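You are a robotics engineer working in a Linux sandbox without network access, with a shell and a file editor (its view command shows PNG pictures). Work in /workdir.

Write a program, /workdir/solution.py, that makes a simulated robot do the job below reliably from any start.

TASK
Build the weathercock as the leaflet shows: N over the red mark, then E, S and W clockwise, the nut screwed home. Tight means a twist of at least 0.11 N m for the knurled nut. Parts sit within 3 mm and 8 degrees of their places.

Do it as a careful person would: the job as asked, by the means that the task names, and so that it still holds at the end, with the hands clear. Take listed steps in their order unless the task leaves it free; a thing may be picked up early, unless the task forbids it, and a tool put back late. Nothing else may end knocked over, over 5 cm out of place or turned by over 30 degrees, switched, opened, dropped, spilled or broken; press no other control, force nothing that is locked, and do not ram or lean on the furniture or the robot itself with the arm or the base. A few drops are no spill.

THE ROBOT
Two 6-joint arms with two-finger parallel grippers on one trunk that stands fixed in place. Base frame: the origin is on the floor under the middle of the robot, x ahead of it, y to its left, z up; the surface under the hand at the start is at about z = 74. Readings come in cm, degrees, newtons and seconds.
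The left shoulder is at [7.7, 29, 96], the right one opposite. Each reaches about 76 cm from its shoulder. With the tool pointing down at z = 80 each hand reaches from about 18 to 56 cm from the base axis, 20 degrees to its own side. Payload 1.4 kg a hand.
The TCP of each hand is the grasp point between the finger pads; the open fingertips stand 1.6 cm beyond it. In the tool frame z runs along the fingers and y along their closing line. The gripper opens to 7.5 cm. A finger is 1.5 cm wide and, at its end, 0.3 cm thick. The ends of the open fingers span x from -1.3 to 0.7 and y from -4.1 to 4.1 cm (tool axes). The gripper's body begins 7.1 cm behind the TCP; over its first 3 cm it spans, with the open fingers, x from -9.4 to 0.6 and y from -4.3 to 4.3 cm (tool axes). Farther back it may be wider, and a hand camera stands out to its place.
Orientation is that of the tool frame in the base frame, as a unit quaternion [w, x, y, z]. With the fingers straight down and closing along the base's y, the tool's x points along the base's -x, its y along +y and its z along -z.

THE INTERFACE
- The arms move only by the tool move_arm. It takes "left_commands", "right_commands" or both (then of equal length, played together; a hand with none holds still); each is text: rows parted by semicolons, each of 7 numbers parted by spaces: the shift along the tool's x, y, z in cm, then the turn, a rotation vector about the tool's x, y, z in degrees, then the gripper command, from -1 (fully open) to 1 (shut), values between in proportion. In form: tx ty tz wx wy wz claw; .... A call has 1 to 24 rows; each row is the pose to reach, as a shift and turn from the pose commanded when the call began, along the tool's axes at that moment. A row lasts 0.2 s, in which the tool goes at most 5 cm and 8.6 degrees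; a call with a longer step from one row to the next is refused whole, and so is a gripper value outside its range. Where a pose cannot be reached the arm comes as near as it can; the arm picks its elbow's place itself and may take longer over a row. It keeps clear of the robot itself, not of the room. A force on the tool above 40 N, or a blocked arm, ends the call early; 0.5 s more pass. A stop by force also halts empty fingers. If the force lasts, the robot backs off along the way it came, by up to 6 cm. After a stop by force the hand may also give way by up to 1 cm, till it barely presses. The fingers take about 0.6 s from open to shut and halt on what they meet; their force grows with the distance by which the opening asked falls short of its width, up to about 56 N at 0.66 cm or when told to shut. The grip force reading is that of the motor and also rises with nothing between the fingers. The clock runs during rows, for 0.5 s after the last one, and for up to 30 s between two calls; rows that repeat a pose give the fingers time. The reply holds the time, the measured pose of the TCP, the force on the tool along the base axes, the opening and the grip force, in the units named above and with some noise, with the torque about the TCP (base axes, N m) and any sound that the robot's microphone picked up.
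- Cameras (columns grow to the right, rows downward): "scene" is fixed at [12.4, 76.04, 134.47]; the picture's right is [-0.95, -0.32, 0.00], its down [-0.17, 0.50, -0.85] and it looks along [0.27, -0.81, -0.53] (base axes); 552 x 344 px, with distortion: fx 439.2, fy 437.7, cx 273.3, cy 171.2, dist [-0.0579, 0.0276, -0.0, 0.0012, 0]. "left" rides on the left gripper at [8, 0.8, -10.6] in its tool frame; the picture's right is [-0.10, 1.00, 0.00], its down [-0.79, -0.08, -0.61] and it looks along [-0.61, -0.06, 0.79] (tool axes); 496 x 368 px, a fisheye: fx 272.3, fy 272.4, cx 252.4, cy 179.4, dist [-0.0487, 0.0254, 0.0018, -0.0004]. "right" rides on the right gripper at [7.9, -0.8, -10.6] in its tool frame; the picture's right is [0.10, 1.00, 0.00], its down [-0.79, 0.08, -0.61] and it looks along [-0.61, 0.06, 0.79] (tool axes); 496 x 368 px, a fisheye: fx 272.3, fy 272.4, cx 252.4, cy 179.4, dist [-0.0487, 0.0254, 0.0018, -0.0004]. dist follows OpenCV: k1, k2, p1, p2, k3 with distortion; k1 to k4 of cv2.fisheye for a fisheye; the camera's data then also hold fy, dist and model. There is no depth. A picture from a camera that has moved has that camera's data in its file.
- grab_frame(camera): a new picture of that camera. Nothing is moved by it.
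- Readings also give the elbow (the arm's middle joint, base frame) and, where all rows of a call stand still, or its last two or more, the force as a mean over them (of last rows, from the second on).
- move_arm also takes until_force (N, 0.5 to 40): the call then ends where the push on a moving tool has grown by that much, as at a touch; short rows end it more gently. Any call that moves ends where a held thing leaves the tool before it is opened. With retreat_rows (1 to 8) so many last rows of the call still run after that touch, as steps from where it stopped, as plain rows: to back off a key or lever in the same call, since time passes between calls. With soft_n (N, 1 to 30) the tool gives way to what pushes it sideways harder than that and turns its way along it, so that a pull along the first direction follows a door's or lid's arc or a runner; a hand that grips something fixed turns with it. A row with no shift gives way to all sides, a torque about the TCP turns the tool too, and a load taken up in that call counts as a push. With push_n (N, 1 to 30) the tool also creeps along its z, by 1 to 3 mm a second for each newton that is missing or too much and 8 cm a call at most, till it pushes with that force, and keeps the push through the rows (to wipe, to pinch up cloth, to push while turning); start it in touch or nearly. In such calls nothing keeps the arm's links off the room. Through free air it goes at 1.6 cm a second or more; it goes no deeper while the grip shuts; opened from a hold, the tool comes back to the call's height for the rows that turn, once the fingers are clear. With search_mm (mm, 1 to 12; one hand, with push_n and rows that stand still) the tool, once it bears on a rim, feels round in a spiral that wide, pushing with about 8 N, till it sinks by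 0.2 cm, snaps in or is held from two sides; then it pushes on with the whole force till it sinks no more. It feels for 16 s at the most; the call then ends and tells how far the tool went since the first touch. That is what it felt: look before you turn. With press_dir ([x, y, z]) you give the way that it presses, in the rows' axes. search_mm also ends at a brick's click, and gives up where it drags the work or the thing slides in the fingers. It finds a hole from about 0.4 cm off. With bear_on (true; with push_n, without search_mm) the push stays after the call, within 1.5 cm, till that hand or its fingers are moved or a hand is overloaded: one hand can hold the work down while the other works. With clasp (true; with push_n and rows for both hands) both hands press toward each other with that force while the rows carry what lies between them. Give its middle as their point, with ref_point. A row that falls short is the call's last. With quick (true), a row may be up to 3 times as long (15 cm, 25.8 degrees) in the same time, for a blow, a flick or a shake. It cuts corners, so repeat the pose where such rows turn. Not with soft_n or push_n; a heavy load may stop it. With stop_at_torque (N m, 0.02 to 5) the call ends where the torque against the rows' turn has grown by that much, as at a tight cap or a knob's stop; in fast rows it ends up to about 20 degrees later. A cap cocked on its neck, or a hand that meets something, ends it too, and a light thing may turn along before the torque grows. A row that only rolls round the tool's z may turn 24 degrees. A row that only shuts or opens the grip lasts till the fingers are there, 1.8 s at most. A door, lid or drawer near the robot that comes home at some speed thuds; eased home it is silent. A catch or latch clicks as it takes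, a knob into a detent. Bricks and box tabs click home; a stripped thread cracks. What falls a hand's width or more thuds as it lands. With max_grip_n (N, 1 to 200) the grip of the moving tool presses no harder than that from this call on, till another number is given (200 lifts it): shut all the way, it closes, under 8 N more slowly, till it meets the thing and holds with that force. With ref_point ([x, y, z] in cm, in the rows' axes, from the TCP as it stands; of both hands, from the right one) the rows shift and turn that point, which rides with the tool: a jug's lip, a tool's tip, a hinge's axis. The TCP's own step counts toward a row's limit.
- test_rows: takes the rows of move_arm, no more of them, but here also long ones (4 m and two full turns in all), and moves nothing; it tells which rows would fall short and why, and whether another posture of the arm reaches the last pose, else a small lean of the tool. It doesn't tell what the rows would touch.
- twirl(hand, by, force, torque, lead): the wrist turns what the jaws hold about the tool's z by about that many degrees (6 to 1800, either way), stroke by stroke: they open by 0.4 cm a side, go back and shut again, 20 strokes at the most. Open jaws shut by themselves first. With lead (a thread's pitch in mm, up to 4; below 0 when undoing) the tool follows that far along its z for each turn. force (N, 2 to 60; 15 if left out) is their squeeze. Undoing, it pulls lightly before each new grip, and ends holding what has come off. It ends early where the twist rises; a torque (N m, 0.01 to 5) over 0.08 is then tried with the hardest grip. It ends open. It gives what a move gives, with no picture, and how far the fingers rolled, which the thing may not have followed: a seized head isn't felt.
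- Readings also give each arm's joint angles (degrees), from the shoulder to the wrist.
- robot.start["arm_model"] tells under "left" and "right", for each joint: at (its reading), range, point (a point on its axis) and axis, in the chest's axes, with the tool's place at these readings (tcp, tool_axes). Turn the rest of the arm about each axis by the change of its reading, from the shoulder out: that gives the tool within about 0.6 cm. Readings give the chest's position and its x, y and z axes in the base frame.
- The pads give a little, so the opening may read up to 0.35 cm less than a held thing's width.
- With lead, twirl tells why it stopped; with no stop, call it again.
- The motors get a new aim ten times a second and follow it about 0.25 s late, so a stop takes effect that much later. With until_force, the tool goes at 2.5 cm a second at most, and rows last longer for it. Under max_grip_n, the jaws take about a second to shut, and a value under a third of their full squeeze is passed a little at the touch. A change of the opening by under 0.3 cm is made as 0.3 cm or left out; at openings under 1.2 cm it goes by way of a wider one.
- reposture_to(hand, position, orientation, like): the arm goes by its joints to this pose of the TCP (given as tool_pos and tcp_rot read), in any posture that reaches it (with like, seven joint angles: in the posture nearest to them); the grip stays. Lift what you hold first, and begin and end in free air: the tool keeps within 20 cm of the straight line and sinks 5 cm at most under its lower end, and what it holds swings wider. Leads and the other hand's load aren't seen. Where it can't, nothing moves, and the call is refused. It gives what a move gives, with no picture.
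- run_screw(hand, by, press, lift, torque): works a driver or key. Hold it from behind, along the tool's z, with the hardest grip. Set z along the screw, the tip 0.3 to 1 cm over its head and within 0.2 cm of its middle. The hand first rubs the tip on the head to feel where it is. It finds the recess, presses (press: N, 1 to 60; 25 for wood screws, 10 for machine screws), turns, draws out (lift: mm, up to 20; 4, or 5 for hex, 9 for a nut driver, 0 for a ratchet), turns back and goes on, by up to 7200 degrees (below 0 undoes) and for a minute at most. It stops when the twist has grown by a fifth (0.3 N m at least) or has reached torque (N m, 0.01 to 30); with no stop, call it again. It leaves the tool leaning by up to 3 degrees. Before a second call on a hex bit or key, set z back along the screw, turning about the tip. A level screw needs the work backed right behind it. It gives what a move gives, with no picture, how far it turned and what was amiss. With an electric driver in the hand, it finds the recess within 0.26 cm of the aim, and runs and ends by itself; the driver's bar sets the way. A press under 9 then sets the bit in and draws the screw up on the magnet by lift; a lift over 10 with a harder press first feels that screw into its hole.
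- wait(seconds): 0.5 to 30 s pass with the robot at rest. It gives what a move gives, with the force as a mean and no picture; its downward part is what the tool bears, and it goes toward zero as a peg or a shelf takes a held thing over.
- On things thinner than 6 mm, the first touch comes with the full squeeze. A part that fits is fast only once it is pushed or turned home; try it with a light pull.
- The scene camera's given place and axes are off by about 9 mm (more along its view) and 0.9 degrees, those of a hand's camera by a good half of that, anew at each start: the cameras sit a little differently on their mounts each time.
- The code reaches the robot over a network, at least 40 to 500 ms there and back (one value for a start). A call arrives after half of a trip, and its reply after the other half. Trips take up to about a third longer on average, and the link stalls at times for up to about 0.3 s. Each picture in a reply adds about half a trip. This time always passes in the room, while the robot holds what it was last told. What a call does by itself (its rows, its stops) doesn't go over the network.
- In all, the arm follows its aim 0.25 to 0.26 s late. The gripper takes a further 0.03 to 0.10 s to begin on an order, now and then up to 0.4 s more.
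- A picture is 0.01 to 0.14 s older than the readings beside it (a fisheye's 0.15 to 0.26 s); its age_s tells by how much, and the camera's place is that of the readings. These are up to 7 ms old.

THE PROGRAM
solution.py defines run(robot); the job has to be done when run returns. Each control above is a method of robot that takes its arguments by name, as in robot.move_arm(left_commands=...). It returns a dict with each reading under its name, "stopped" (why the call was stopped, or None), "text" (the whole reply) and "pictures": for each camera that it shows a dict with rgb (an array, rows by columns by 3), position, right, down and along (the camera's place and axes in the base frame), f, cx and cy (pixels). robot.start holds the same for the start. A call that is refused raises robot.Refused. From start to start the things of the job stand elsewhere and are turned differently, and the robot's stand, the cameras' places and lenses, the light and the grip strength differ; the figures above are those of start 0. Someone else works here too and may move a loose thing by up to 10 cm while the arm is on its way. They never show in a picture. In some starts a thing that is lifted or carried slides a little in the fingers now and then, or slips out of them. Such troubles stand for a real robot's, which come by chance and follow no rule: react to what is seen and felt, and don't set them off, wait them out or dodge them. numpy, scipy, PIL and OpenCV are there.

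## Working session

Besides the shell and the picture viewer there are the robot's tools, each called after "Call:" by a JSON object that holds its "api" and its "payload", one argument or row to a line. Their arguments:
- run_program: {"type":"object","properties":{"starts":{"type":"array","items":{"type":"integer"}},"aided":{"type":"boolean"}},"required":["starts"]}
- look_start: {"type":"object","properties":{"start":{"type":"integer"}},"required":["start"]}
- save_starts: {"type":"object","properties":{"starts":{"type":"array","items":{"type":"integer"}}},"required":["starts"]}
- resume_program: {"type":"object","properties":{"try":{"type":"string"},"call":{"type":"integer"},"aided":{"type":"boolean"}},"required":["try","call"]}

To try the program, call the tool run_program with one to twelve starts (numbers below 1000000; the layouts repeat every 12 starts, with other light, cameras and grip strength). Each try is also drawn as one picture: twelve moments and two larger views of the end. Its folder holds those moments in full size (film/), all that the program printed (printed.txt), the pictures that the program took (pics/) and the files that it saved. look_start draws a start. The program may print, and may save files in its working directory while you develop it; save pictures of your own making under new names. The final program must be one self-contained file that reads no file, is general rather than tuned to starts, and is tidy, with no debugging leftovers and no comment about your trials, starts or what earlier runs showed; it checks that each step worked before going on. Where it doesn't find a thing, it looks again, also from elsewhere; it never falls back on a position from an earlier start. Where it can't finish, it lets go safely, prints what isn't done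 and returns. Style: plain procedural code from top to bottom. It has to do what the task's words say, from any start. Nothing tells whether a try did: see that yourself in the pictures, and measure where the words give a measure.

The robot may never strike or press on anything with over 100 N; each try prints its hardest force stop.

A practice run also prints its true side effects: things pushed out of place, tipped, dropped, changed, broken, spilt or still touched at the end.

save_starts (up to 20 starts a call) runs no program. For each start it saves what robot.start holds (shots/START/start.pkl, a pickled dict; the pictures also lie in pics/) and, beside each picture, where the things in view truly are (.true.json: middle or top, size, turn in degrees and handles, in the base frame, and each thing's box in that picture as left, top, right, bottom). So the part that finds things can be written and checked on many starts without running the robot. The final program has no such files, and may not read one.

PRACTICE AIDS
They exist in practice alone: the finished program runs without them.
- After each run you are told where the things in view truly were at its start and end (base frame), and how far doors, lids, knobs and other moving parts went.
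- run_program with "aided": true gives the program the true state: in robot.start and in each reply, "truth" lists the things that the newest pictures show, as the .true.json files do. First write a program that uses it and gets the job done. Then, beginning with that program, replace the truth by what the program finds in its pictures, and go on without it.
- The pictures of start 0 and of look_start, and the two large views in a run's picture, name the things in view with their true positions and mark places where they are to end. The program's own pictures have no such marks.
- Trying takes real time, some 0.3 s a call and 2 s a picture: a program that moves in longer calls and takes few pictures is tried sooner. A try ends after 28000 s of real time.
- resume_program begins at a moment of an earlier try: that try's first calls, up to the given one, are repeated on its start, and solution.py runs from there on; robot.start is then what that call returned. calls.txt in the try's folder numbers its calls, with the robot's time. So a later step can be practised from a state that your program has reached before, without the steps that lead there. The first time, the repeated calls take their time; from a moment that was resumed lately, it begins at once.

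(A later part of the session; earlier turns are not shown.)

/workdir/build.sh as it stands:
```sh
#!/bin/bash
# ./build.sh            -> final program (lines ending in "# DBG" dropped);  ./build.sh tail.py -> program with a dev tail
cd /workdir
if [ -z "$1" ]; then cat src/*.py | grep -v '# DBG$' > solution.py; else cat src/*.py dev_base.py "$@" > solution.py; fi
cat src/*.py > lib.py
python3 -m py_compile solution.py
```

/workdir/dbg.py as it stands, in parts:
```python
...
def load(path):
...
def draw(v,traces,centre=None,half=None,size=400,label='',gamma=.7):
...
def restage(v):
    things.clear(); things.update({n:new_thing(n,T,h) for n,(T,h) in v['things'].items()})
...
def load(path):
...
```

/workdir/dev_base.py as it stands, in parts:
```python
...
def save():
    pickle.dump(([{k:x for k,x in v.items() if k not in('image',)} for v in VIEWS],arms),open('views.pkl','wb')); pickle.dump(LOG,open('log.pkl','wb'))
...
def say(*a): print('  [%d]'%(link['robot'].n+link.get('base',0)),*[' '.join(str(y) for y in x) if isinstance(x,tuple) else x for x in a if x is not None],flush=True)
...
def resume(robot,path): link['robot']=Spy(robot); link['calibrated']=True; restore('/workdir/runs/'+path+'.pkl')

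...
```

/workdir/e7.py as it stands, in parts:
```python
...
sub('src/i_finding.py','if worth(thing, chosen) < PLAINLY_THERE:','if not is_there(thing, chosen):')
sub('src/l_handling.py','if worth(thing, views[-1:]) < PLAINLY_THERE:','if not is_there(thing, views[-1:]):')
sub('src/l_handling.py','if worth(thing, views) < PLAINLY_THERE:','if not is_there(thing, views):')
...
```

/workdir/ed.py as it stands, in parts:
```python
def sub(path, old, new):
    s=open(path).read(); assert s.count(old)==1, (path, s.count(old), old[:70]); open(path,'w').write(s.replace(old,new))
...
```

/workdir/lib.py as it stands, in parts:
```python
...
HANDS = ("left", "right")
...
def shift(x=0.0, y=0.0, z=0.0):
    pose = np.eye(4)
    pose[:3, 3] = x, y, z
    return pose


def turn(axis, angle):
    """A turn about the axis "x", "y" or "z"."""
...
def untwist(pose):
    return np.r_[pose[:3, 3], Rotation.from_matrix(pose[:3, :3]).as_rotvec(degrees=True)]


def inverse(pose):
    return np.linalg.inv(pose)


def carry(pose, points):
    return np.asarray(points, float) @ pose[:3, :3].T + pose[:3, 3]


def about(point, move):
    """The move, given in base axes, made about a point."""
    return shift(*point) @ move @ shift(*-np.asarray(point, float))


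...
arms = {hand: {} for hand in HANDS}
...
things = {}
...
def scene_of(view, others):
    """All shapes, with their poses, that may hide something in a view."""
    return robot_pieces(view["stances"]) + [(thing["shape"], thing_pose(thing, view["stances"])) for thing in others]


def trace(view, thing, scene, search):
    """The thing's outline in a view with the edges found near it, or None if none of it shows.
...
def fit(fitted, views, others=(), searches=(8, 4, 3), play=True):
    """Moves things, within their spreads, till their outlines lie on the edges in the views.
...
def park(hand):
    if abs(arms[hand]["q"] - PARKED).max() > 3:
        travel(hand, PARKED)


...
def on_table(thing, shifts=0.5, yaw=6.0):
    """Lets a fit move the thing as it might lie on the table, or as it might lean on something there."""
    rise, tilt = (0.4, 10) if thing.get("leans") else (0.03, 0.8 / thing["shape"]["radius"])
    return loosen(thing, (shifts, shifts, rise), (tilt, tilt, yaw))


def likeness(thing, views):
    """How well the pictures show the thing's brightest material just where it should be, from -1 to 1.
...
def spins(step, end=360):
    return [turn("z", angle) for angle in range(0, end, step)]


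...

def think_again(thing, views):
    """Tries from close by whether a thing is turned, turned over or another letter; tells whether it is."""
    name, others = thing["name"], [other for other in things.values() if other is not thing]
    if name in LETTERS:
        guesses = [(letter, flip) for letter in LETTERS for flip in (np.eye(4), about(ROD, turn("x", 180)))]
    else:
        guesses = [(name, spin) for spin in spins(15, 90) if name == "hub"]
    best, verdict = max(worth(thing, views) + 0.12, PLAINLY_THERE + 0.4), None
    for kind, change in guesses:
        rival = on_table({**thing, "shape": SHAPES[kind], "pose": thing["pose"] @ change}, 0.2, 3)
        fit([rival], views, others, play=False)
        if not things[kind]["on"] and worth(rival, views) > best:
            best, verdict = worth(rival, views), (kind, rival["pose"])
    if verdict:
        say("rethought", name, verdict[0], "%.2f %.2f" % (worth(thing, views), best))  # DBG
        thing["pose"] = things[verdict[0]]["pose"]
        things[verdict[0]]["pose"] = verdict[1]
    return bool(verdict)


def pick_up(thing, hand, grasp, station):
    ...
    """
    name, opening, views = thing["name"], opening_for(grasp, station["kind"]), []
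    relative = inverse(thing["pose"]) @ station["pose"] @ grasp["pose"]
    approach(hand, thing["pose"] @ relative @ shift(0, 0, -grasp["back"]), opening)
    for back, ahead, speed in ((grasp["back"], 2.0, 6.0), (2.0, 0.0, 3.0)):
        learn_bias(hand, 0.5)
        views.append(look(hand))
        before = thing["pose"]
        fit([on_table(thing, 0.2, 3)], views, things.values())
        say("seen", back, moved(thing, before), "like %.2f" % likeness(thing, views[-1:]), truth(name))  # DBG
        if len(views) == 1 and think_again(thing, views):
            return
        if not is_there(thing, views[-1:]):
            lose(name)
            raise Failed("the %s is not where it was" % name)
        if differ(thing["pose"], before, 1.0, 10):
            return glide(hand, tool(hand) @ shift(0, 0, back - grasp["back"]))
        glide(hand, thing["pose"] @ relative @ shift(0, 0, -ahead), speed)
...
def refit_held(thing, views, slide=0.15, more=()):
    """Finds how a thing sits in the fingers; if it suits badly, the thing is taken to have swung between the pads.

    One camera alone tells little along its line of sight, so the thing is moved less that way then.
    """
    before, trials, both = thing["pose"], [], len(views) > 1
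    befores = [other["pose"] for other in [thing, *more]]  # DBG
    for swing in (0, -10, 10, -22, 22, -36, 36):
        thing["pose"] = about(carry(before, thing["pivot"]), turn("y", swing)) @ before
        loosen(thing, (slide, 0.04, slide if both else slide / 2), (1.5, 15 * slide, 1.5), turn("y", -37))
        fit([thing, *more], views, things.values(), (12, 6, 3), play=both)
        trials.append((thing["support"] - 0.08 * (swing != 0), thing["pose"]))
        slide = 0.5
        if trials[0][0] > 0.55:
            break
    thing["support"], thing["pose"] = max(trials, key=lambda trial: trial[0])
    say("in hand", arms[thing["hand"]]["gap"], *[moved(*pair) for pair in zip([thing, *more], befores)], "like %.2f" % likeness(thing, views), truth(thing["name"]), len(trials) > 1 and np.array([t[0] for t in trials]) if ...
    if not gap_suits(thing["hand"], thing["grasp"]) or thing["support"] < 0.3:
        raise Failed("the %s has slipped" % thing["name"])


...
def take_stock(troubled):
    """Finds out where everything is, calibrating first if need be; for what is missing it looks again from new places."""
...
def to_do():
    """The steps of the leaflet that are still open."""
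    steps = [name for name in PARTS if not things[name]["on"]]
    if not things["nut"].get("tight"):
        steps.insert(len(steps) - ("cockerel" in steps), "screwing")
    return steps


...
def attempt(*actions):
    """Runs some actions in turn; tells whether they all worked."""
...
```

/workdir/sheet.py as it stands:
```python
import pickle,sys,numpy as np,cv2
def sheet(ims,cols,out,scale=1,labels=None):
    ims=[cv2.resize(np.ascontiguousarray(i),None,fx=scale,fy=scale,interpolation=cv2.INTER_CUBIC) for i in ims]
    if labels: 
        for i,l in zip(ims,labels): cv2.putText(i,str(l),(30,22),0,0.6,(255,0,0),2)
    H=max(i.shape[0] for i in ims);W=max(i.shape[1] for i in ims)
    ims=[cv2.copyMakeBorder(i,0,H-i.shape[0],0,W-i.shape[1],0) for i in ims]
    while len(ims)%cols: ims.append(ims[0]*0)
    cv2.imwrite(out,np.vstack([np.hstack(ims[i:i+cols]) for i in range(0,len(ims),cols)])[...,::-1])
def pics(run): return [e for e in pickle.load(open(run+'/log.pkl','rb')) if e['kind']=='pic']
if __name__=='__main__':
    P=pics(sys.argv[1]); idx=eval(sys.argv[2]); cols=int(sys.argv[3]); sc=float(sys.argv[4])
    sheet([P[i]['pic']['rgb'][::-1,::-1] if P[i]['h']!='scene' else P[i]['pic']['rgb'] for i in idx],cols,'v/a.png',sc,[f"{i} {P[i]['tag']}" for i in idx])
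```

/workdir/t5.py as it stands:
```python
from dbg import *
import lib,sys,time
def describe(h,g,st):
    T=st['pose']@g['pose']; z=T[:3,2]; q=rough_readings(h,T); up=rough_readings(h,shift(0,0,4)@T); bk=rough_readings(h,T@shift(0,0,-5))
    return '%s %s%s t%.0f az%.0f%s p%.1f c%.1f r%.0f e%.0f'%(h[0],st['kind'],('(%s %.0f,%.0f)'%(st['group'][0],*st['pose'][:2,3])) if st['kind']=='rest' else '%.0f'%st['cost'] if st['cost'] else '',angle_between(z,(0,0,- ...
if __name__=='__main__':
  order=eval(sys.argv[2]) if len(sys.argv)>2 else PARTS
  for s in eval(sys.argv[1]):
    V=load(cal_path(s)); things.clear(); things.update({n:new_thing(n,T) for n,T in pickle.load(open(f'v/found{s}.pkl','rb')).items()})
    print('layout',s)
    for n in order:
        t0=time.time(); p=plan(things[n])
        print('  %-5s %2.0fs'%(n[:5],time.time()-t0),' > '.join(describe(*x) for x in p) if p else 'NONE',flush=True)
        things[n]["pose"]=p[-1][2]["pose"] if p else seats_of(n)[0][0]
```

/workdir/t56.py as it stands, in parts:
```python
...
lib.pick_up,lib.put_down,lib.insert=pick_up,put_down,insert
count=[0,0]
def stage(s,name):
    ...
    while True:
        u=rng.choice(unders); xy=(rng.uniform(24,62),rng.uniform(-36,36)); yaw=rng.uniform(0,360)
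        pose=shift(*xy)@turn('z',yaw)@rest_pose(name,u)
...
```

View /workdir/v/a.png

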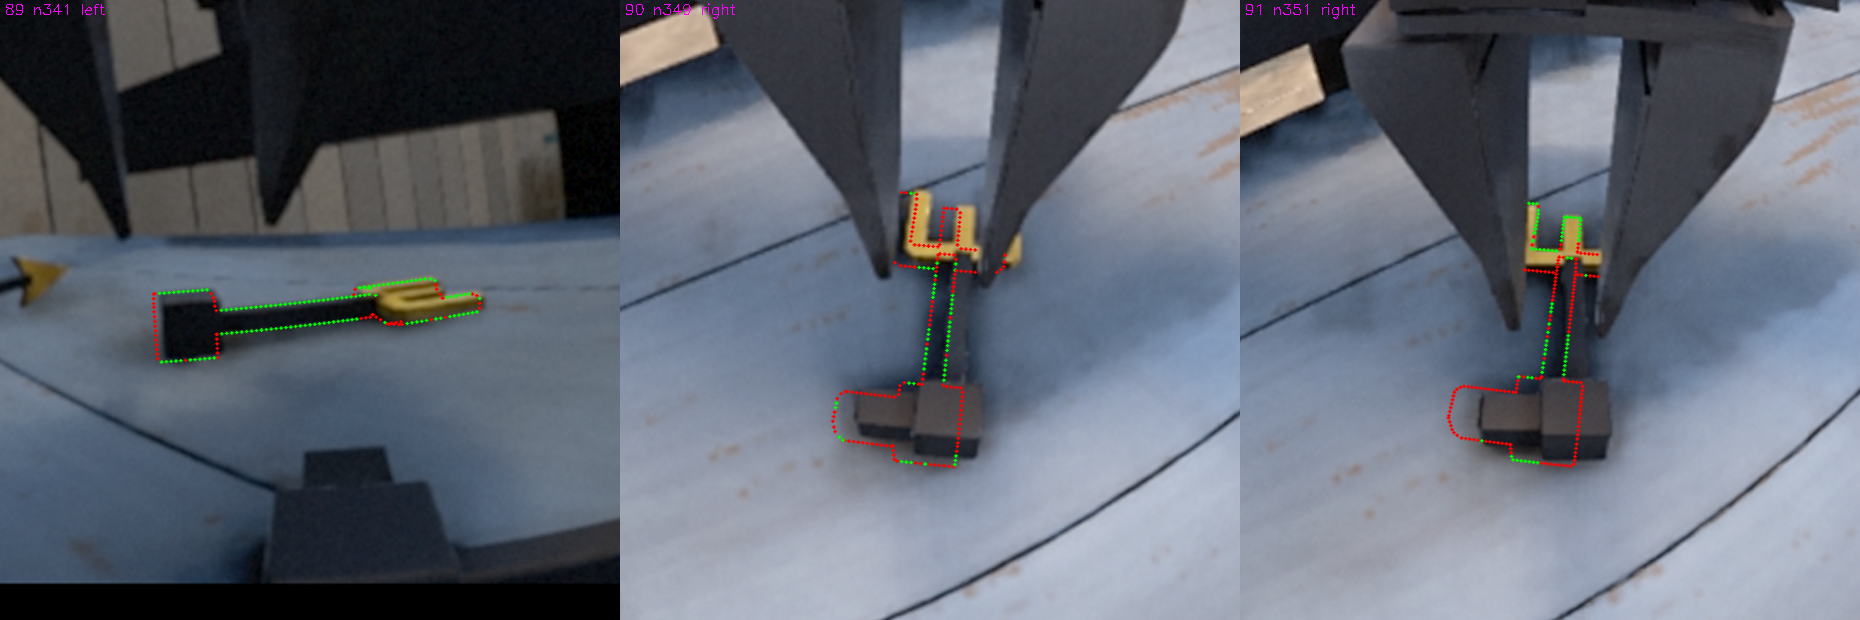

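```bash
cd /workdir && grep -h " seen [0-9]" runs/03[12]_start*/printed.txt | sed 's/.* s\([01]\.[0-9]\)[0-9]\/.*/\1/' | sort | uniq -c; grep -h " lies " runs/03[12]_start*/printed.txt | sed 's/.* s\([01]\.[0-9]\)[0-9]\/.*/\1/' | sort | uniq -c;  grep " seen [0-9].* s0\.[1-5]" runs/03[12]_start*/printed.txt | cut -c6-170 | sed 's/.printed.txt://'; grep -h " off " runs/03[12]_start*/printed.txt | awk '{gsub(/\[|\]/," "); x=$3;y=$4;z=$5; d=sqrt(x*x+y*y+z*z); if(d>0.25) print}' | cut -c1-150
```

```text
      5 0.0
      1 0.2
      3 0.4
     32 0.5
     79 0.6
    177 0.7
    300 0.8
     87 0.9
      1 0.5
     11 0.6
     22 0.7
     65 0.8
      9 0.9
031_start25  [201] seen 5.0 [-0.03  0.16 -0.02] [-0.   0.  -0.1] s0.54/240 like 0.94 T[32.6, -7.9, 74.6] y-140 t90
031_start25  [203] seen 2.0 [-0.01 -0.   -0.02] [-0.1  0.1  0.1] s0.57/501 like 0.93 T[32.6, -7.9, 74.6] y-140 t90
031_start25  [257] seen 5.0 [ 0.15  0.16 -0.01] [-0.  -0.   0.4] s0.52/207 like 0.87 T[29.7, -5.8, 74.6] y149 t90
031_start25  [259] seen 2.0 [-0.02  0.03 -0.02] [-0.  -0.1  0. ] s0.51/416 like 0.86 T[29.7, -5.8, 74.6] y149 t90
031_start25  [327] seen 5.0 [-0.09 -0.03  0.  ] [ 0.  0. -0.] s0.55/217 like 0.88 T[38.0, 15.5, 74.6] y-50 t90
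031_start25  [329] seen 2.0 [ 0.01  0.02 -0.  ] [ 0.   0.1 -0.1] s0.56/435 like 0.85 T[38.0, 15.5, 74.6] y-50 t90
031_start26  [322] seen 5.0 [-0.03 -0.09  0.01] [ 0.  -0.  -0.2] s0.59/238 like 0.90 T[29.1, 19.1, 74.6] y-120 t90
031_start27  [285] seen 5.0 [-0.01  0.13 -0.  ] [-0.  -0.   0.1] s0.57/187 like 0.88 T[29.2, 0.9, 74.6] y130 t90
031_start27  [287] seen 2.0 [-0.02  0.01 -0.  ] [-0.  -0.1 -0.1] s0.58/382 like 0.92 T[29.2, 0.9, 74.6] y130 t90
031_start28  [251] seen 5.0 [ 0.08  0.5  -0.  ] [-0. -0.  0.] s0.52/194 like 0.83 T[27.9, -8.5, 74.6] y93 t90
031_start28  [253] seen 2.0 [-0.02  0.06 -0.01] [-0.  -0.  -0.1] s0.55/397 like 0.88 T[27.9, -8.5, 74.6] y93 t90
031_start31  [203] seen 5.0 [ 0.05  0.1  -0.01] [-0.  -0.  -0.2] s0.58/236 like 0.96 T[28.2, -8.0, 74.6] y-48 t90
031_start31  [205] seen 2.0 [ 0.  0. -0.] [ 0. -0.  0.] s0.57/493 like 0.94 T[28.2, -8.0, 74.6] y-48 t90
031_start35  [343] seen 5.0 [0.1  0.13 0.01] [ 0.  -0.   0.1] s0.59/220 like 0.88 T[38.9, 35.1, 74.6] y-37 t90
031_start35  [345] seen 2.0 [0.04 0.04 0.01] [ 0.1 -0.  -0.1] s0.59/443 like 0.94 T[38.9, 35.1, 74.6] y-37 t90
031_start36  [329] seen 5.0 [-0.04  0.07 -0.01] [-0.  -0.  -0.1] s0.55/203 like 0.92 T[43.0, -3.2, 74.6] y-67 t90
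031_start36  [331] seen 2.0 [ 0.01  0.02 -0.03] [-0.  -0.1 -0. ] s0.55/435 like 0.92 T[43.0, -3.2, 74.6] y-67 t90
032_start37  [88] seen 5.0 [ 0.14 -0.16  0.01] [-0.  -0.  -0.4] s0.24/79 like 0.04 T[30.4, 16.3, 76.3] y91 t0
032_start37  [350] seen 5.0 [-0.01  0.05 -0.  ] [ 0. -0. -3.] s0.51/206 like 0.87 T[28.1, -4.5, 74.6] y147 t90
032_start37  [352] seen 2.0 [-0.08 -0.03 -0.01] [ 0.  -0.  -1.5] s0.44/406 like 0.86 T[28.1, -4.5, 74.6] y147 t90
032_start38  [311] seen 5.0 [ 0.03 -0.05  0.01] [-0.  0.  0.] s0.52/236 like 0.87 T[29.1, 18.9, 74.6] y-120 t90
032_start38  [313] seen 2.0 [ 0.01 -0.    0.02] [-0.   0.  -0.1] s0.54/461 like 0.92 T[29.1, 18.9, 74.6] y-120 t90
032_start39  [237] seen 5.0 [-0.12  0.01  0.01] [0.  0.  0.1] s0.55/272 like 0.88 T[34.5, 33.8, 74.6] y129 t90
032_start39  [239] seen 2.0 [0.01 0.03 0.02] [-0.  0.  0.] s0.55/578 like 0.88 T[34.5, 33.8, 74.6] y129 t90
032_start39  [299] seen 2.0 [-0.03 -0.02 -0.01] [-0.  0.  0.] s0.57/434 like 0.86 T[42.8, 17.4, 74.6] y21 t90
032_start40  [349] seen 5.0 [-0.05  0.24 -0.  ] [-0.  -0.  -5.2] s0.42/214 like 0.85 T[28.0, -6.4, 74.6] y148 t90
032_start40  [351] seen 2.0 [-0.08  0.02 -0.  ] [ 0.  -0.  -0.2] s0.41/439 like 0.81 T[28.0, -6.4, 74.6] y148 t90
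032_start40  [448] seen 5.0 [ 0.2   0.13 -0.01] [-0.  -0.   0.4] s0.59/238 like 0.87 T[27.6, -7.0, 74.6] y148 t90
032_start40  [450] seen 2.0 [ 0.04  0.02 -0.03] [-0.  -0.1  0.1] s0.57/454 like 0.85 T[27.6, -7.0, 74.6] y148 t90
032_start41  [538] seen 5.0 [-0.18  0.31 -0.  ] [-0.1 -0.   0.6] s0.57/198 like 0.80 T[40.0, -14.8, 74.6] y105 t90
032_start41  [540] seen 2.0 [-0.04  0.03 -0.02] [-0.1 -0.1  0.2] s0.57/410 like 0.74 T[40.0, -14.8, 74.6] y105 t90
032_start42  [383] seen 5.0 [ 0.04 -0.19  0.01] [-0. -0. -0.] s0.51/192 like 0.78 T[35.8, -5.8, 74.6] y131 t90
032_start42  [385] seen 2.0 [ 0.03 -0.04  0.01] [-0.  -0.  -0.1] s0.57/398 like 0.84 T[35.8, -5.8, 74.6] y131 t90
032_start45  [354] seen 5.0 [-0.02  0.3   0.  ] [-0.  -0.   0.6] s0.58/208 like 0.85 T[28.0, -8.7, 74.6] y145 t90
032_start45  [356] seen 2.0 [ 0.03  0.02 -0.01] [ 0.  -0.  -0.1] s0.58/408 like 0.83 T[28.0, -8.7, 74.6] y145 t90
032_start47  [210] seen 2.0 [-0.02  0.02 -0.03] [-0.1 -0.  -0. ] s0.56/505 like 0.96 T[29.6, -6.3, 74.6] y-50 t90
   435  off  -0.41 -0.15 -0.21  0.51  0.1   0.2   gap 1.46 1.6  -0.39 -0.23 -0.2  
   443  off  -0.18 -0.2   0.05 -0.73  0.65  0.11  gap 3.53 3.7  -0.21 -0.17  0.04 
   919  off   0.27 -0.17  0.17  1.12  0.65 -0.31  gap 0.97 1.0   0.35 -0.16  0.16 
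   358  off   0.03  0.23 -0.32 -1.08  0.28  0.4   gap 3.15 3.2   0.04  0.23 -0.31 
   370  off   0.12 -0.07  0.21 -0.43 -0.17  0.1   gap 3.16 3.2  0.16 0.04 0.2  
   285  off  -0.29 -0.08 -0.1   0.47  0.43  0.16  gap 0.89 1.0  -0.28 -0.07 -0.09 
   244  off  -0.13 -0.09 -0.23  0.44 -0.97 -0.31  gap 1.5 1.6  -0.11 -0.07 -0.26 
   889  off   0.17  0.22 -0.1  -0.09 -0.87  0.28  gap 3.06 3.2   0.1   0.11 -0.09 
   547  off  -0.25  0.05  0.06  0.44  0.16  0.26  gap 2.66 2.8  -0.24  0.02  0.04 
   887  off   0.23 -0.06  0.12  0.06  0.46 -0.26  gap 0.95 1.0   0.28 -0.07  0.14 
   358  off   0.    0.13 -0.73 -0.42  2.64  0.14  gap 0.0 0.5  -0.   -0.08 -0.73 
   663  off  -0.18  0.17 -0.08 -0.42  0.87  0.03  gap 2.1 2.4  -0.23  0.19 -0.07 
   694  off   0.24 -0.04  0.09  0.24  0.68 -0.42  gap 2.68 2.8   0.26 -0.06  0.08 
   717  off  -0.29  0.13 -0.07 -0.86  0.11  0.33  gap 2.22 2.4  -0.27  0.12 -0.08 
   331  off   0.43  0.01  0.42 -0.1   0.58  0.13  gap 1.5 1.6  0.34 0.08 0.23 
```

```bash
cd /workdir && python3 - <<'EOF'
from ed import *
p='src/l_handling.py'
sub(p,'''def think_again(thing, views):''','''def refit_lying(thing, views):
    """Finds just where a thing lies; if it suits badly, the fit is begun anew from places round about."""
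    before, trials = thing["pose"], []
    for guess in [before] + [shift(*spin[:2, 0] / 2) @ before for spin in spins(60)]:
        thing["pose"] = guess
        fit([on_table(thing, 0.2, 3)], views, things.values())
        trials.append((thing["support"] - 0.03 * (guess is not before), thing["pose"]))
        if trials[0][0] > 0.62:
            break
    thing["support"], thing["pose"] = max(trials, key=lambda trial: trial[0])


def think_again(thing, views):''')
sub(p,'''        fit([on_table(thing, 0.2, 3)], views, things.values())
        say("seen"''','''        refit_lying(thing, views)
        say("seen"''')
sub(p,'''    """Finds how a thing sits in the fingers; if it suits badly, the thing is taken to have swung between the pads.
''','''    """Finds how a thing sits in the fingers; if it suits badly, it is taken to have swung or spun between the pads.
''')
sub(p,'''    for swing in (0, -10, 10, -22, 22, -36, 36):
        thing["pose"] = about(carry(before, thing["pivot"]), turn("y", swing)) @ before
''','''    guesses = [about(carry(before, thing["pivot"]), turn("y", swing)) @ before for swing in (-10, 10, -22, 22, -36, 36)]
    if thing["name"] in ("hub", "arrow", "cockerel"):
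        guesses += [before @ about(thing["pivot"], turn("z", spin)) for spin in (-6, 6, -12, 12, -20, 20)]
    for guess in [before] + guesses:
        thing["pose"] = guess
''')
sub(p,'''0.08 * (swing != 0), thing["pose"]))''','''0.08 * (guess is not before), thing["pose"]))''')
EOF
./build.sh d_full.py
cat > t59.py <<'EOF'
from dbg import *
import lib,sys,glob
moved=lambda t,b:'%s %s s%.2f/%d'%(carry(t['pose'],t['pivot'])-carry(b,t['pivot']),untwist(t['pose']@inverse(b))[3:].round(1),t['support'],t['showed'])
lib.say=print; lib.truth=lambda n:None; lib.moved=moved
for run,name,n in [('032_start40','E',349),('032_start37','E',350),('031_start28','E',251),('031_start25','E',257),('032_start42','E',383),('032_start37','large ball',88),('032_start42','arrow',613),('032_start47','arrow',465)]:
    V=load(f'runs/{run}/views.pkl'); v=next(v for v in V if v['n']==n); restage(v); t=things[name]; b=t['pose']
    for hh in HANDS: arms[hh]['stance']=v['stances'][hh]
    if t['hand']:
        arms[t['hand']]['gap']=v['stances'][t['hand']]['gap']; t.update(grasp={'width':2.4},pivot=np.array([0,0,2.1])); refit_held(t,[v])
    else:
        refit_lying(t,[v]); print(run,moved(t,b),likeness(t,[v]))
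EOF
python3 t59.py
```

```text
032_start40 [ 0.15  0.53 -0.  ] [-0.  -0.   0.4] s0.50/201 0.8720933901619918
032_start37 [ 0.1   0.26 -0.  ] [-0.  -0.   0.6] s0.58/207 0.8610995161299868
031_start28 [ 0.08  0.5  -0.  ] [-0.  0.  0.] s0.52/200 0.8175952475663779
031_start25 [ 0.16  0.16 -0.01] [-0.  -0.   0.4] s0.51/188 0.8750953385815672
032_start42 [ 0.04 -0.19  0.01] [-0. -0. -0.] s0.51/196 0.8042319614445071
032_start37 [ 0.14 -0.17  0.01] [-0.  -0.  -0.4] s0.24/78 0.023010623681129095
in hand 2.11 [-0.03 -0.04  0.02] [ 5.2  1.  -7.1] s0.75/264 like 0.83 None [0.26 0.26 0.19 0.26 0.21 0.2  0.13 0.11 0.75 0.16 0.75 0.18 0.11]
in hand 2.3 [ 0.05  0.03 -0.06] [ 2.  -0.1 -0.5] s0.84/247 like 0.78 None None
```

```bash
cd /workdir && cat > d_res.py <<'EOF'
def run(robot):
    resume(robot, '032_start40/cp_1153')
    try:
        for troubles in range(4):
            if attempt(lambda: troubles and take_stock(True), build):
                break
            if not (attempt(free_hands) or attempt(free_hands)):
                break
        for hand in HANDS:
            attempt(lambda: park(hand))
        print(to_do())
    finally: save(); print('.'*1500)
EOF
./build.sh d_res.py
sed -i 's/xy=(rng.uniform(24,62),rng.uniform(-36,36)); yaw/xy=(rng.uniform(24,62),rng.uniform(-36,36)) if not NEAR else things["foot"]["pose"][:2,3]+rng.uniform(9,17)*turn("z",rng.uniform(60,300))[:2,0]; yaw/; s/^count=\[0,0\]/count=[0,0]; import os; NEAR=os.environ.get("NEAR")/' t56.py
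mkdir -p near; cp lib.py near/lib_used.py
(NEAR=1 nohup sh -c 'python3 t56.py cockerel back,front 24 2 > near/cock.txt 2>&1; python3 t56.py arrow back,front,base 18 2 > near/arrow.txt 2>&1; python3 t56.py nut base 18 2 > near/nut.txt 2>&1; python3 t56.py ring base 18 2 > near/ring.txt 2>&1; python3 t56.py "small ball" base,back 18 2 > near/small.txt 2>&1; python3 t56.py W back,front 18 2 > near/W.txt 2>&1' >/dev/null 2>&1 &) ; sleep 1; echo ok
```

```text
ok
```

Call:
{"api": "resume_program", "payload": {
  "try": "032_start40",
  "call": 1153,
  "aided": true
}}

```text
start 40: the program ran to its end; ended at 3011 s after 59 calls; force stops 0; side effects: none; picture: runs/033_start40/film.png
truly, at the start (base frame, cm): large copper ball middle [32.9, 15.4, 76.3], turned -123.0 degrees; compass hub middle [61.1, 11.0, 75.5], turned 81.0 degrees; north arm middle [48.9, 13.4, 74.6], turned 84.0 degrees; east arm middle [69.9, 33.5, 74.6], turned -124.0 degrees; south arm middle [34.6, 5.3, 74.6], turned 134.0 degrees; west arm middle [52.2, 32.9, 75.7], turned 28.0 degrees; small copper ball middle [38.0, -46.0, 75.6], turned -51.0 degrees; bearing ring middle [49.0, -28.9, 74.4], turned 64.0 degrees; wind arrow middle [37.4, -18.3, 75.2], turned -157.0 degrees; copper cockerel middle [70.6, -35.3, 79.1], turned -83.0 degrees; knurled nut middle [54.4, -16.8, 74.6], turned -105.0 degrees
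truly, at the end (base frame, cm): large copper ball middle [54.0, -4.1, 78.7], turned -117.0 degrees; compass hub middle [53.9, -4.1, 82.5], turned 87.0 degrees; north arm middle [47.2, -3.7, 83.0], turned 177.0 degrees; east arm middle [54.3, 2.7, 83.0], turned 87.0 degrees; south arm middle [60.8, -4.5, 83.0], turned -3.0 degrees; west arm middle [53.6, -11.0, 83.1], turned -93.0 degrees; small copper ball middle [53.9, -4.1, 85.6], turned -45.0 degrees; bearing ring middle [54.0, -4.1, 87.6], turned 97.0 degrees; wind arrow middle [53.9, -4.0, 89.2], turned -74.0 degrees; copper cockerel middle [54.4, -4.5, 96.9], turned 141.0 degrees; knurled nut middle [53.9, -4.1, 91.2], turned -129.0 degrees
ss 119/182
  [1189] cockerel r seat30 t87 az53 p1.1 c5.2 r30
  [1195] in hand 3.1 [-0.09 -0.01  0.21] [-4.1  0.2 -0.5] s0.58/210 [ 0.17  0.03 -0.04] [ 0.  -0.  -0.1] s0.77/1209 [0.02 0.03 0.  ] [0.  0.  0.2] s0.72/470 [ 0.02 -0.01 -0.  ] [0.  0.  0.3] s0.80/439 like 0.90 T[54.5, -4.3, 100.1] y146 t1
  [1198] over [-0.   -0.01  0.28] 1
  [1199] touched [ 0.04  0.04 -0.37] aim [0. 0.]
  [1200] lower [0.09 0.21 1.43] 2.1 [-2.6, -1.8, 3.0]
  [1201] worked [-0.27  0.22 -0.14] by [-0.35  0.01 -1.57] [-1.04  2.33 -0.21]
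  [1201] lower [-0.27  0.22 -0.14] 2.6 [-2.8, 0.2, 1.8]
  [1203] in hand 3.1 [-0.07 -0.01  0.04] [-1.2 -0.3 -0.1] s0.64/169 [0.02 0.1  0.05] [-0.  0.  0.] s0.75/1317 [ 0.01  0.01 -0.04] [-0.   0.   0.1] s0.71/524 [-0.01  0.02 -0.01] [-0.   0.   0.3] s0.83/429 like 0.92 T[54.5, -4.4, 96.9] y141 t2
  [1203] down [-0.07 -0.01  0.04]
  [1208] seated [-0.02 -0.01  0.02] [ 0.5 -0.2  0.2] s0.73/297 like 0.92 T[54.4, -4.5, 96.9] y141 t0
CHECKPOINT cockerel 1210 cpu 37 rss 122/182
[]
............................................................................................................................................................................................................................................................................................................................................................................................................................................................................................................................................................................................................................................................................................................................................................................................................................................................................................................................................................................................................................................................................................................................................................................................................................................................................................................................................................................................................................................................................................................................................................
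```

```bash
cd /workdir; cut -c1-250 runs/033_start40/printed.txt | head -40; tail -n 30 near/*.txt
```

```text
  [1153] cockerel l start t38 az30 p1.1 c1.2 r41 > l rest(back 27,-15) t38 az-72 p1.1 c1.2 r42 > r rest(back 27,-15) t14 az99^ p1.1 c1.2 r32 > r seat30 t84 az52 p1.1 c1.2 r36
  [1157] seen 10.0 [-0.04  0.01 -0.01] [-0.   0.  -0.1] s0.77/167 like 0.96 T[48.6, 7.9, 75.1] y116 t98
  [1159] seen 2.0 [-0.08 -0.04  0.  ] [-0.   0.1 -0.1] s0.74/325 like 0.90 T[48.6, 7.9, 75.1] y116 t98
  [1162] off [0.   0.08 0.05 0.11 0.3  0.05] gap 3.12 3.2 [-0.03 -0.02  0.09]
  [1164] in hand 3.12 [-0.03 -0.01 -0.06] [-0.4  0.2 -0.9] s0.72/144 like 0.94 T[48.3, 8.0, 78.7] y116 t98
CHECKPOINT cockerel 1164 cpu 24 rss 120/171
  [1164] cockerel l rest(back 27,-15) t38 az-73 p1.1 c5.2 r42 > r rest(back 27,-15) t14 az99^ p1.1 c1.2 r32 > r seat30 t84 az52 p1.1 c1.2 r36
  [1168] in hand 3.12 [ 0.03 -0.   -0.05] [-0.3  0.2  0.2] s0.67/146 like 0.97 T[28.0, -20.6, 78.8] y14 t98
  [1172] lower [ 0.24 -0.59  0.07] 1.7 [-0.4, 1.0, 3.3]
  [1176] lies [ 0.33 -1.04  0.04] [-0.  -0.  -0.7] s0.75/161 like 0.96 T[28.0, -21.6, 75.1] y14 t98
CHECKPOINT cockerel 1176 cpu 31 rss 115/182
  [1176] cockerel r start t14 az99^ p1.1 c1.2 r33 > r seat30 t84 az52 p1.1 c1.2 r36
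  [1182] seen 10.0 [ 0.16  0.31 -0.01] [-0.   0.   0.4] s0.59/226 like 0.96 T[28.0, -21.6, 75.1] y14 t98
  [1184] seen 2.0 [ 0.04  0.11 -0.01] [0.1 0.1 0. ] s0.62/430 like 0.95 T[28.0, -21.6, 75.1] y14 t98
  [1187] off [ 0.04 -0.04  0.09  0.07  0.58 -0.45] gap 3.14 3.2 [ 0.05 -0.07  0.11]
  [1189] in hand 3.14 [-0.01 -0.04 -0.1 ] [ 0.8  3.8 -0.7] s0.69/129 like 0.97 T[27.8, -21.5, 78.8] y15 t100
CHECKPOINT cockerel 1189 cpu 33 rss 119/182
  [1189] cockerel r seat30 t87 az53 p1.1 c5.2 r30
  [1195] in hand 3.1 [-0.09 -0.01  0.21] [-4.1  0.2 -0.5] s0.58/210 [ 0.17  0.03 -0.04] [ 0.  -0.  -0.1] s0.77/1209 [0.02 0.03 0.  ] [0.  0.  0.2] s0.72/470 [ 0.02 -0.01 -0.  ] [0.  0.  0.3] s0.80/439 like 0.90 T[54.5, -4.3, 100.1] y146 t1
  [1198] over [-0.   -0.01  0.28] 1
  [1199] touched [ 0.04  0.04 -0.37] aim [0. 0.]
  [1200] lower [0.09 0.21 1.43] 2.1 [-2.6, -1.8, 3.0]
  [1201] worked [-0.27  0.22 -0.14] by [-0.35  0.01 -1.57] [-1.04  2.33 -0.21]
  [1201] lower [-0.27  0.22 -0.14] 2.6 [-2.8, 0.2, 1.8]
  [1203] in hand 3.1 [-0.07 -0.01  0.04] [-1.2 -0.3 -0.1] s0.64/169 [0.02 0.1  0.05] [-0.  0.  0.] s0.75/1317 [ 0.01  0.01 -0.04] [-0.   0.   0.1] s0.71/524 [-0.01  0.02 -0.01] [-0.   0.   0.3] s0.83/429 like 0.92 T[54.5, -4.4, 96.9] y141 t2
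  [1203] down [-0.07 -0.01  0.04]
  [1208] seated [-0.02 -0.01  0.02] [ 0.5 -0.2  0.2] s0.73/297 like 0.92 T[54.4, -4.5, 96.9] y141 t0
CHECKPOINT cockerel 1210 cpu 37 rss 122/182
[]
..........................................................................................................................................................................................................................................................
==> near/W.txt <==
0 L0 back (45,-16) y68 d14 ok picks 2 seatcost 0 10s
1 L1 back (44,4) y241 d10 ok picks 3 seatcost 0 14s
2 L2 front (46,-14) y115 d16 ok picks 2 seatcost 0 16s
3 L3 back (44,-7) y122 d13 ok picks 2 seatcost 0 8s
4 L4 front (49,10) y36 d13 ok picks 1 seatcost 0 7s
5 L5 front (43,17) y323 d15 ok picks 1 seatcost 0 6s
6 L6 back (38,18) y351 d16 ok picks 3 seatcost 0 14s
7 L7 front (40,6) y71 d15 ok picks 1 seatcost 0 5s
8 L8 front (51,10) y217 d10 ok picks 2 seatcost 0 16s
9 L9 back (41,12) y223 d13 ok picks 2 seatcost 0 8s
10 L10 front (45,-13) y207 d16 ok picks 2 seatcost 0 11s
11 L11 front (38,11) y347 d14 ok picks 1 seatcost 0 5s
12 L0 front (38,-8) y15 d15 ok picks 1 seatcost 0 7s
13 L1 back (59,11) y298 d11 ok picks 3 seatcost 0 13s
14 L2 back (55,10) y353 d10 ok picks 3 seatcost 0 15s
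15 L3 back (56,13) y140 d12 ok picks 3 seatcost 0 12s
16 L4 back (45,9) y327 d14 ok picks 3 seatcost 0 12s
17 L5 back (54,24) y203 d9 ok picks 3 seatcost 0 19s
bad 0

==> near/arrow.txt <==
0 L0 back (43,-2) y241 d10 ok picks 2 seatcost 0 7s
1 L1 base (59,-12) y246 d14 ok picks 2 seatcost 0 6s
2 L2 front (46,-14) y115 d16 ok picks 1 seatcost 0 3s
3 L3 front (36,4) y250 d16 ok picks 2 seatcost 0 19s
4 L4 front (42,-7) y310 d13 ok picks 1 seatcost 0 3s
5 L5 front (59,2) y221 d13 ok picks 1 seatcost 0 3s
6 L6 base (47,23) y36 d13 ok picks 1 seatcost 0 3s
7 L7 front (40,3) y323 d15 ok picks 1 seatcost 0 3s
8 L8 base (39,6) y71 d15 ok picks 2 seatcost 0 6s
9 L9 front (51,22) y217 d10 ok picks 2 seatcost 0 17s
10 L10 back (41,2) y223 d13 ok picks 2 seatcost 0 9s
11 L11 front (44,-3) y207 d16 ok picks 1 seatcost 0 3s
12 L0 back (58,5) y298 d11 FAILED the hands cannot handle the arrow where it lies 7s
13 L1 back (57,10) y353 d10 ok picks 3 seatcost 0 21s
14 L2 front (56,11) y140 d12 FAILED the hands cannot handle the arrow where it lies 9s
15 L3 base (42,5) y109 d11 ok picks 2 seatcost 0 8s
16 L4 front (50,7) y203 d9 ok picks 1 seatcost 0 5s
17 L5 front (62,29) y352 d15 ok picks 2 seatcost 0 11s
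bad 2

==> near/cock.txt <==
0 L0 back (45,-16) y68 d14 ok picks 2 seatcost 30 28s
1 L1 front (59,-12) y246 d14 FAILED the hands cannot handle the cockerel where it lies 9s
2 L2 back (50,12) y125 d12 ok picks 2 seatcost 30 24s
3 L3 front (46,-12) y115 d16 ok picks 2 seatcost 0 11s
4 L4 front (37,-0) y250 d16 ok picks 2 seatcost 0 12s
5 L5 back (56,0) y232 d14 FAILED the hands cannot handle the cockerel where it lies 8s
6 L6 back (40,6) y310 d13 ok picks 1 seatcost 30 11s
7 L7 back (55,-12) y221 d13 FAILED the hands cannot handle the cockerel where it lies 11s
8 L8 front (48,12) y36 d13 FAILED the hands cannot handle the cockerel where it lies 10s
9 L9 front (39,14) y323 d15 ok picks 2 seatcost 0 12s
10 L10 back (39,9) y351 d16 ok picks 2 seatcost 30 29s
11 L11 front (38,17) y71 d15 ok picks 2 seatcost 0 11s
12 L0 back (40,-4) y223 d13 FAILED the hands cannot handle the cockerel where it lies 16s
13 L1 front (46,-13) y207 d16 ok picks 1 seatcost 0 6s
14 L2 front (39,-0) y347 d14 ok picks 2 seatcost 0 11s
15 L3 front (39,-1) y15 d15 ok picks 2 seatcost 0 11s
16 L4 back (42,-3) y2 d12 ok picks 2 seatcost 30 24s
17 L5 back (49,26) y327 d14 ok picks 2 seatcost 30 27s
18 L6 front (56,25) y67 d15 ok picks 2 seatcost 0 11s
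19 L7 back (56,-14) y312 d14 FAILED the hands cannot handle the cockerel where it lies 9s
20 L8 back (58,15) y352 d15 FAILED the hands cannot handle the cockerel where it lies 8s
21 L9 front (49,-1) y146 d13 FAILED the hands cannot handle the cockerel where it lies 9s
22 L10 front (38,-6) y348 d17 ok picks 2 seatcost 0 12s
23 L11 front (37,8) y257 d16 ok picks 2 seatcost 0 12s
bad 8

==> near/nut.txt <==
0 L0 base (45,3) y293 d11 ok picks 1 seatcost 0 0s
1 L1 base (45,-3) y262 d10 ok picks 1 seatcost 0 1s
2 L2 base (56,10) y99 d11 ok picks 1 seatcost 0 2s
3 L3 base (39,-1) y54 d14 ok picks 1 seatcost 0 0s
4 L4 base (44,-10) y152 d12 ok picks 1 seatcost 0 0s
5 L5 base (63,2) y246 d14 ok picks 3 seatcost 0 9s
6 L6 base (49,22) y125 d12 ok picks 1 seatcost 0 0s
7 L7 base (55,-13) y279 d13 ok picks 1 seatcost 0 0s
8 L8 base (55,-11) y170 d12 ok picks 1 seatcost 0 1s
9 L9 base (54,26) y38 d15 ok picks 1 seatcost 0 1s
10 L10 base (54,-9) y245 d11 ok picks 1 seatcost 0 1s
11 L11 base (39,3) y146 d16 ok picks 1 seatcost 0 0s
12 L0 base (40,-10) y310 d13 ok picks 1 seatcost 0 0s
13 L1 base (55,-12) y221 d13 ok picks 1 seatcost 0 1s
14 L2 base (37,0) y249 d16 ok picks 1 seatcost 0 0s
15 L3 base (41,1) y78 d12 ok picks 1 seatcost 0 0s
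16 L4 base (57,7) y253 d10 ok picks 2 seatcost 0 3s
17 L5 base (59,2) y301 d13 ok picks 1 seatcost 0 2s
bad 0

==> near/ring.txt <==
0 L0 base (45,3) y293 d11 ok picks 1 seatcost 0 5s
1 L1 base (45,-3) y262 d10 ok picks 1 seatcost 0 4s
2 L2 base (56,10) y99 d11 ok picks 2 seatcost 0 21s
3 L3 base (43,-6) y152 d12 ok picks 1 seatcost 0 5s
4 L4 base (59,-15) y246 d14 ok picks 1 seatcost 0 3s
5 L5 base (55,27) y125 d12 ok picks 1 seatcost 0 3s
6 L6 base (53,-2) y279 d13 ok picks 1 seatcost 0 4s
7 L7 base (57,-11) y170 d12 ok picks 2 seatcost 0 19s
8 L8 base (54,14) y38 d15 ok picks 1 seatcost 0 4s
9 L9 base (40,3) y146 d16 ok picks 1 seatcost 0 5s
10 L10 base (41,-3) y310 d13 ok picks 1 seatcost 0 4s
11 L11 base (53,-1) y221 d13 ok picks 1 seatcost 0 6s
12 L0 base (37,-5) y249 d16 ok picks 1 seatcost 0 6s
13 L1 base (42,-0) y78 d12 ok picks 1 seatcost 0 4s
14 L2 base (56,10) y253 d10 ok picks 2 seatcost 0 20s
15 L3 base (54,-10) y301 d13 ok picks 1 seatcost 0 4s
16 L4 base (59,-13) y213 d12 ok picks 2 seatcost 0 20s
17 L5 base (44,21) y71 d15 ok picks 1 seatcost 0 3s
bad 0

==> near/small.txt <==
0 L0 back (50,-16) y33 d11 FAILED the hands cannot handle the small ball where it lies 5s
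1 L1 base (46,-10) y68 d14 ok picks 1 seatcost 0 2s
2 L2 back (44,-7) y202 d11 FAILED the hands cannot handle the small ball where it lies 9s
3 L3 base (43,5) y241 d10 ok picks 1 seatcost 0 3s
4 L4 back (59,-15) y246 d14 FAILED the hands cannot handle the small ball where it lies 5s
5 L5 base (55,27) y125 d12 ok picks 1 seatcost 0 2s
6 L6 back (36,13) y250 d16 ok picks 1 seatcost 0 1s
7 L7 back (51,10) y318 d10 FAILED the hands cannot handle the small ball where it lies 11s
8 L8 base (52,-14) y232 d14 ok picks 1 seatcost 0 2s
9 L9 base (41,7) y310 d13 ok picks 1 seatcost 0 2s
10 L10 base (54,-11) y221 d13 ok picks 1 seatcost 0 3s
11 L11 base (43,2) y122 d13 ok picks 1 seatcost 0 3s
12 L0 back (48,7) y36 d13 FAILED the hands cannot handle the small ball where it lies 5s
13 L1 back (40,4) y323 d15 ok picks 1 seatcost 0 2s
14 L2 base (39,8) y351 d16 ok picks 1 seatcost 0 2s
15 L3 back (39,8) y71 d15 FAILED the hands cannot handle the small ball where it lies 7s
16 L4 back (51,8) y217 d10 FAILED the hands cannot handle the small ball where it lies 9s
17 L5 base (45,15) y223 d13 ok picks 1 seatcost 0 2s
bad 7
```

View /workdir/runs/033_start40/film.png

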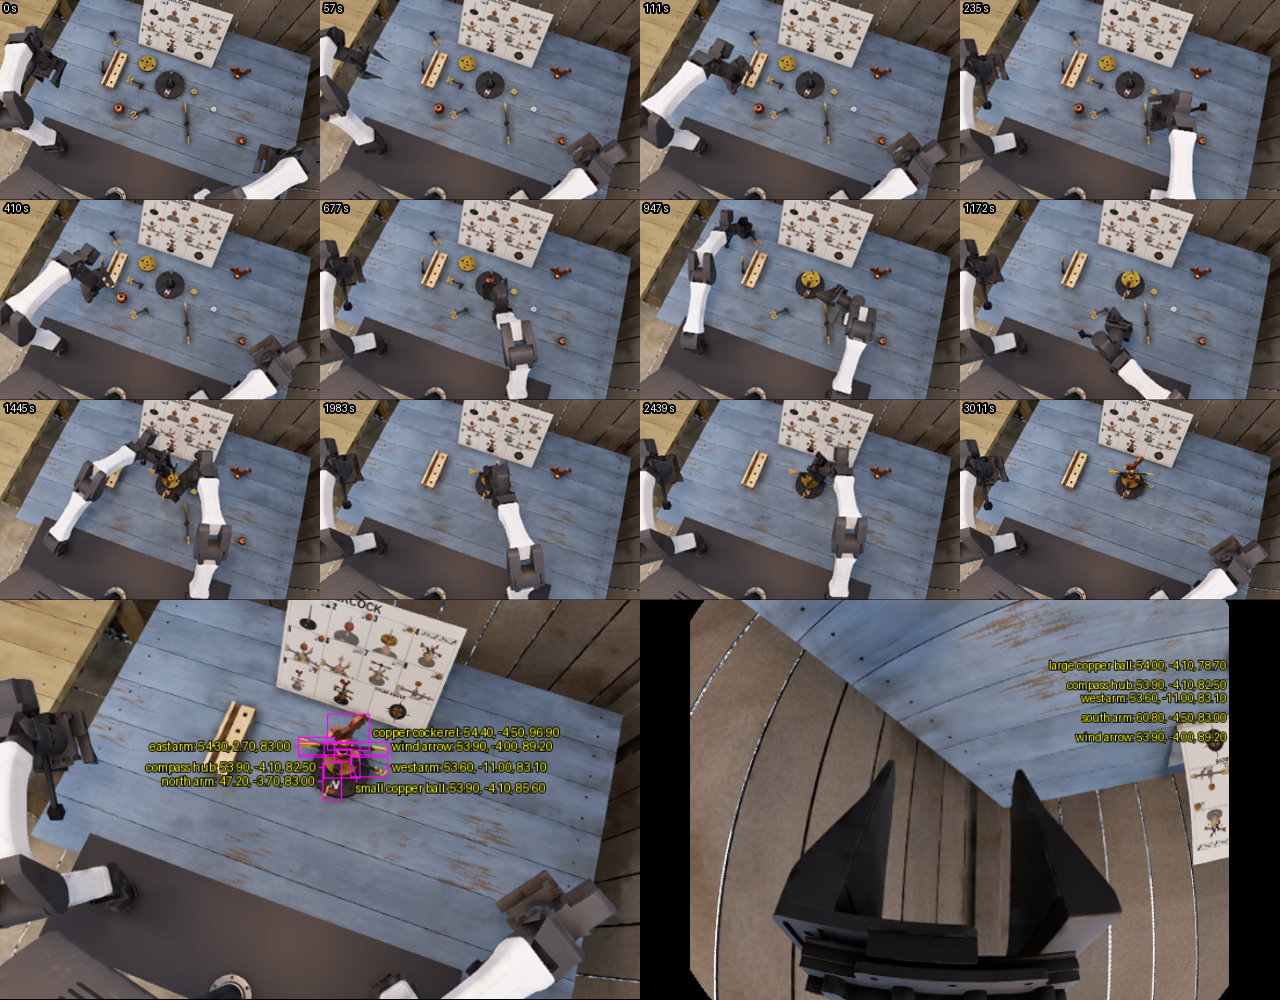

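```bash
cd /workdir && cat > t60.py <<'EOF'
from dbg import *
from rect import rect
import inspect; print(inspect.getsource(rect))
V=load('runs/033_start40/views.pkl')
print([(v['n'],v['hand']) for v in V])
ims=[]
for n in (4,6,29,31):
    v=next(v for v in V if v['n']>=n); restage(v); t=things['cockerel']
    for hh in HANDS: arms[hh]['stance']=v['stances'][hh]
    refit_lying(t,[v]); sc=scene_of(v,things.values())
    ims.append(draw(v,[trace(v,t,sc,3)],carry(t['pose'],t['pivot']),7.5,620,str(n)))
sheet(ims,2,'v/a.png')
EOF
python3 t60.py
```

```text
def rect(v,T,ax,ay,fix,rx,ry,res,label='',gamma=.6,grid=1):
    """picture on a plane of frame T: columns along axis ax, rows along axis ay"""
    a=np.arange(rx[0],rx[1],res); b=np.arange(ry[0],ry[1],res); P=np.full((len(b),len(a),3),float(fix)); P[...,ax]=a[None]; P[...,ay]=b[:,None]
    im=cv2.remap(v['rgb'],project(v,carry(T,P)).astype(np.float32),None,cv2.INTER_CUBIC); im=(255*(im/255.)**gamma).astype(np.uint8); o=im.copy()
    for x in np.arange(np.ceil(rx[0]/grid)*grid,rx[1],grid):
        c=int(round((x-rx[0])/res)); cv2.line(o,(c,0),(c,len(b)),(255,0,0) if round(x/grid)%5==0 else (0,255,0),1)
    for y in np.arange(np.ceil(ry[0]/grid)*grid,ry[1],grid):
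        c=int(round((y-ry[0])/res)); cv2.line(o,(0,c),(len(a),c),(255,0,0) if round(y/grid)%5==0 else (0,255,0),1)
    im=cv2.addWeighted(im,.8,o,.2,0)
    for x in np.arange(np.ceil(rx[0]/grid/5)*5*grid,rx[1],5*grid): cv2.putText(im,'%g'%x,(int((x-rx[0])/res),len(b)-4),0,.45,(255,0,0))
    for y in np.arange(np.ceil(ry[0]/grid/5)*5*grid,ry[1],5*grid): cv2.putText(im,'%g'%y,(2,int((y-ry[0])/res)),0,.45,(255,0,0))
    cv2.putText(im,label,(30,14),0,.5,(255,0,0)); return im
Traceback (most recent call last):
  File "/workdir/t60.py", line 4, in <module>
    V=load('runs/033_start40/views.pkl')
  File "/workdir/dbg.py", line 82, in load
    V=_load(path)
  File "/workdir/dbg.py", line 19, in load
    assert v['hand'] in f; v['rgb']=np.ascontiguousarray(cv2.imread(f)[...,::-1])
           ^^^^^^^^^^^^^^
AssertionError
```

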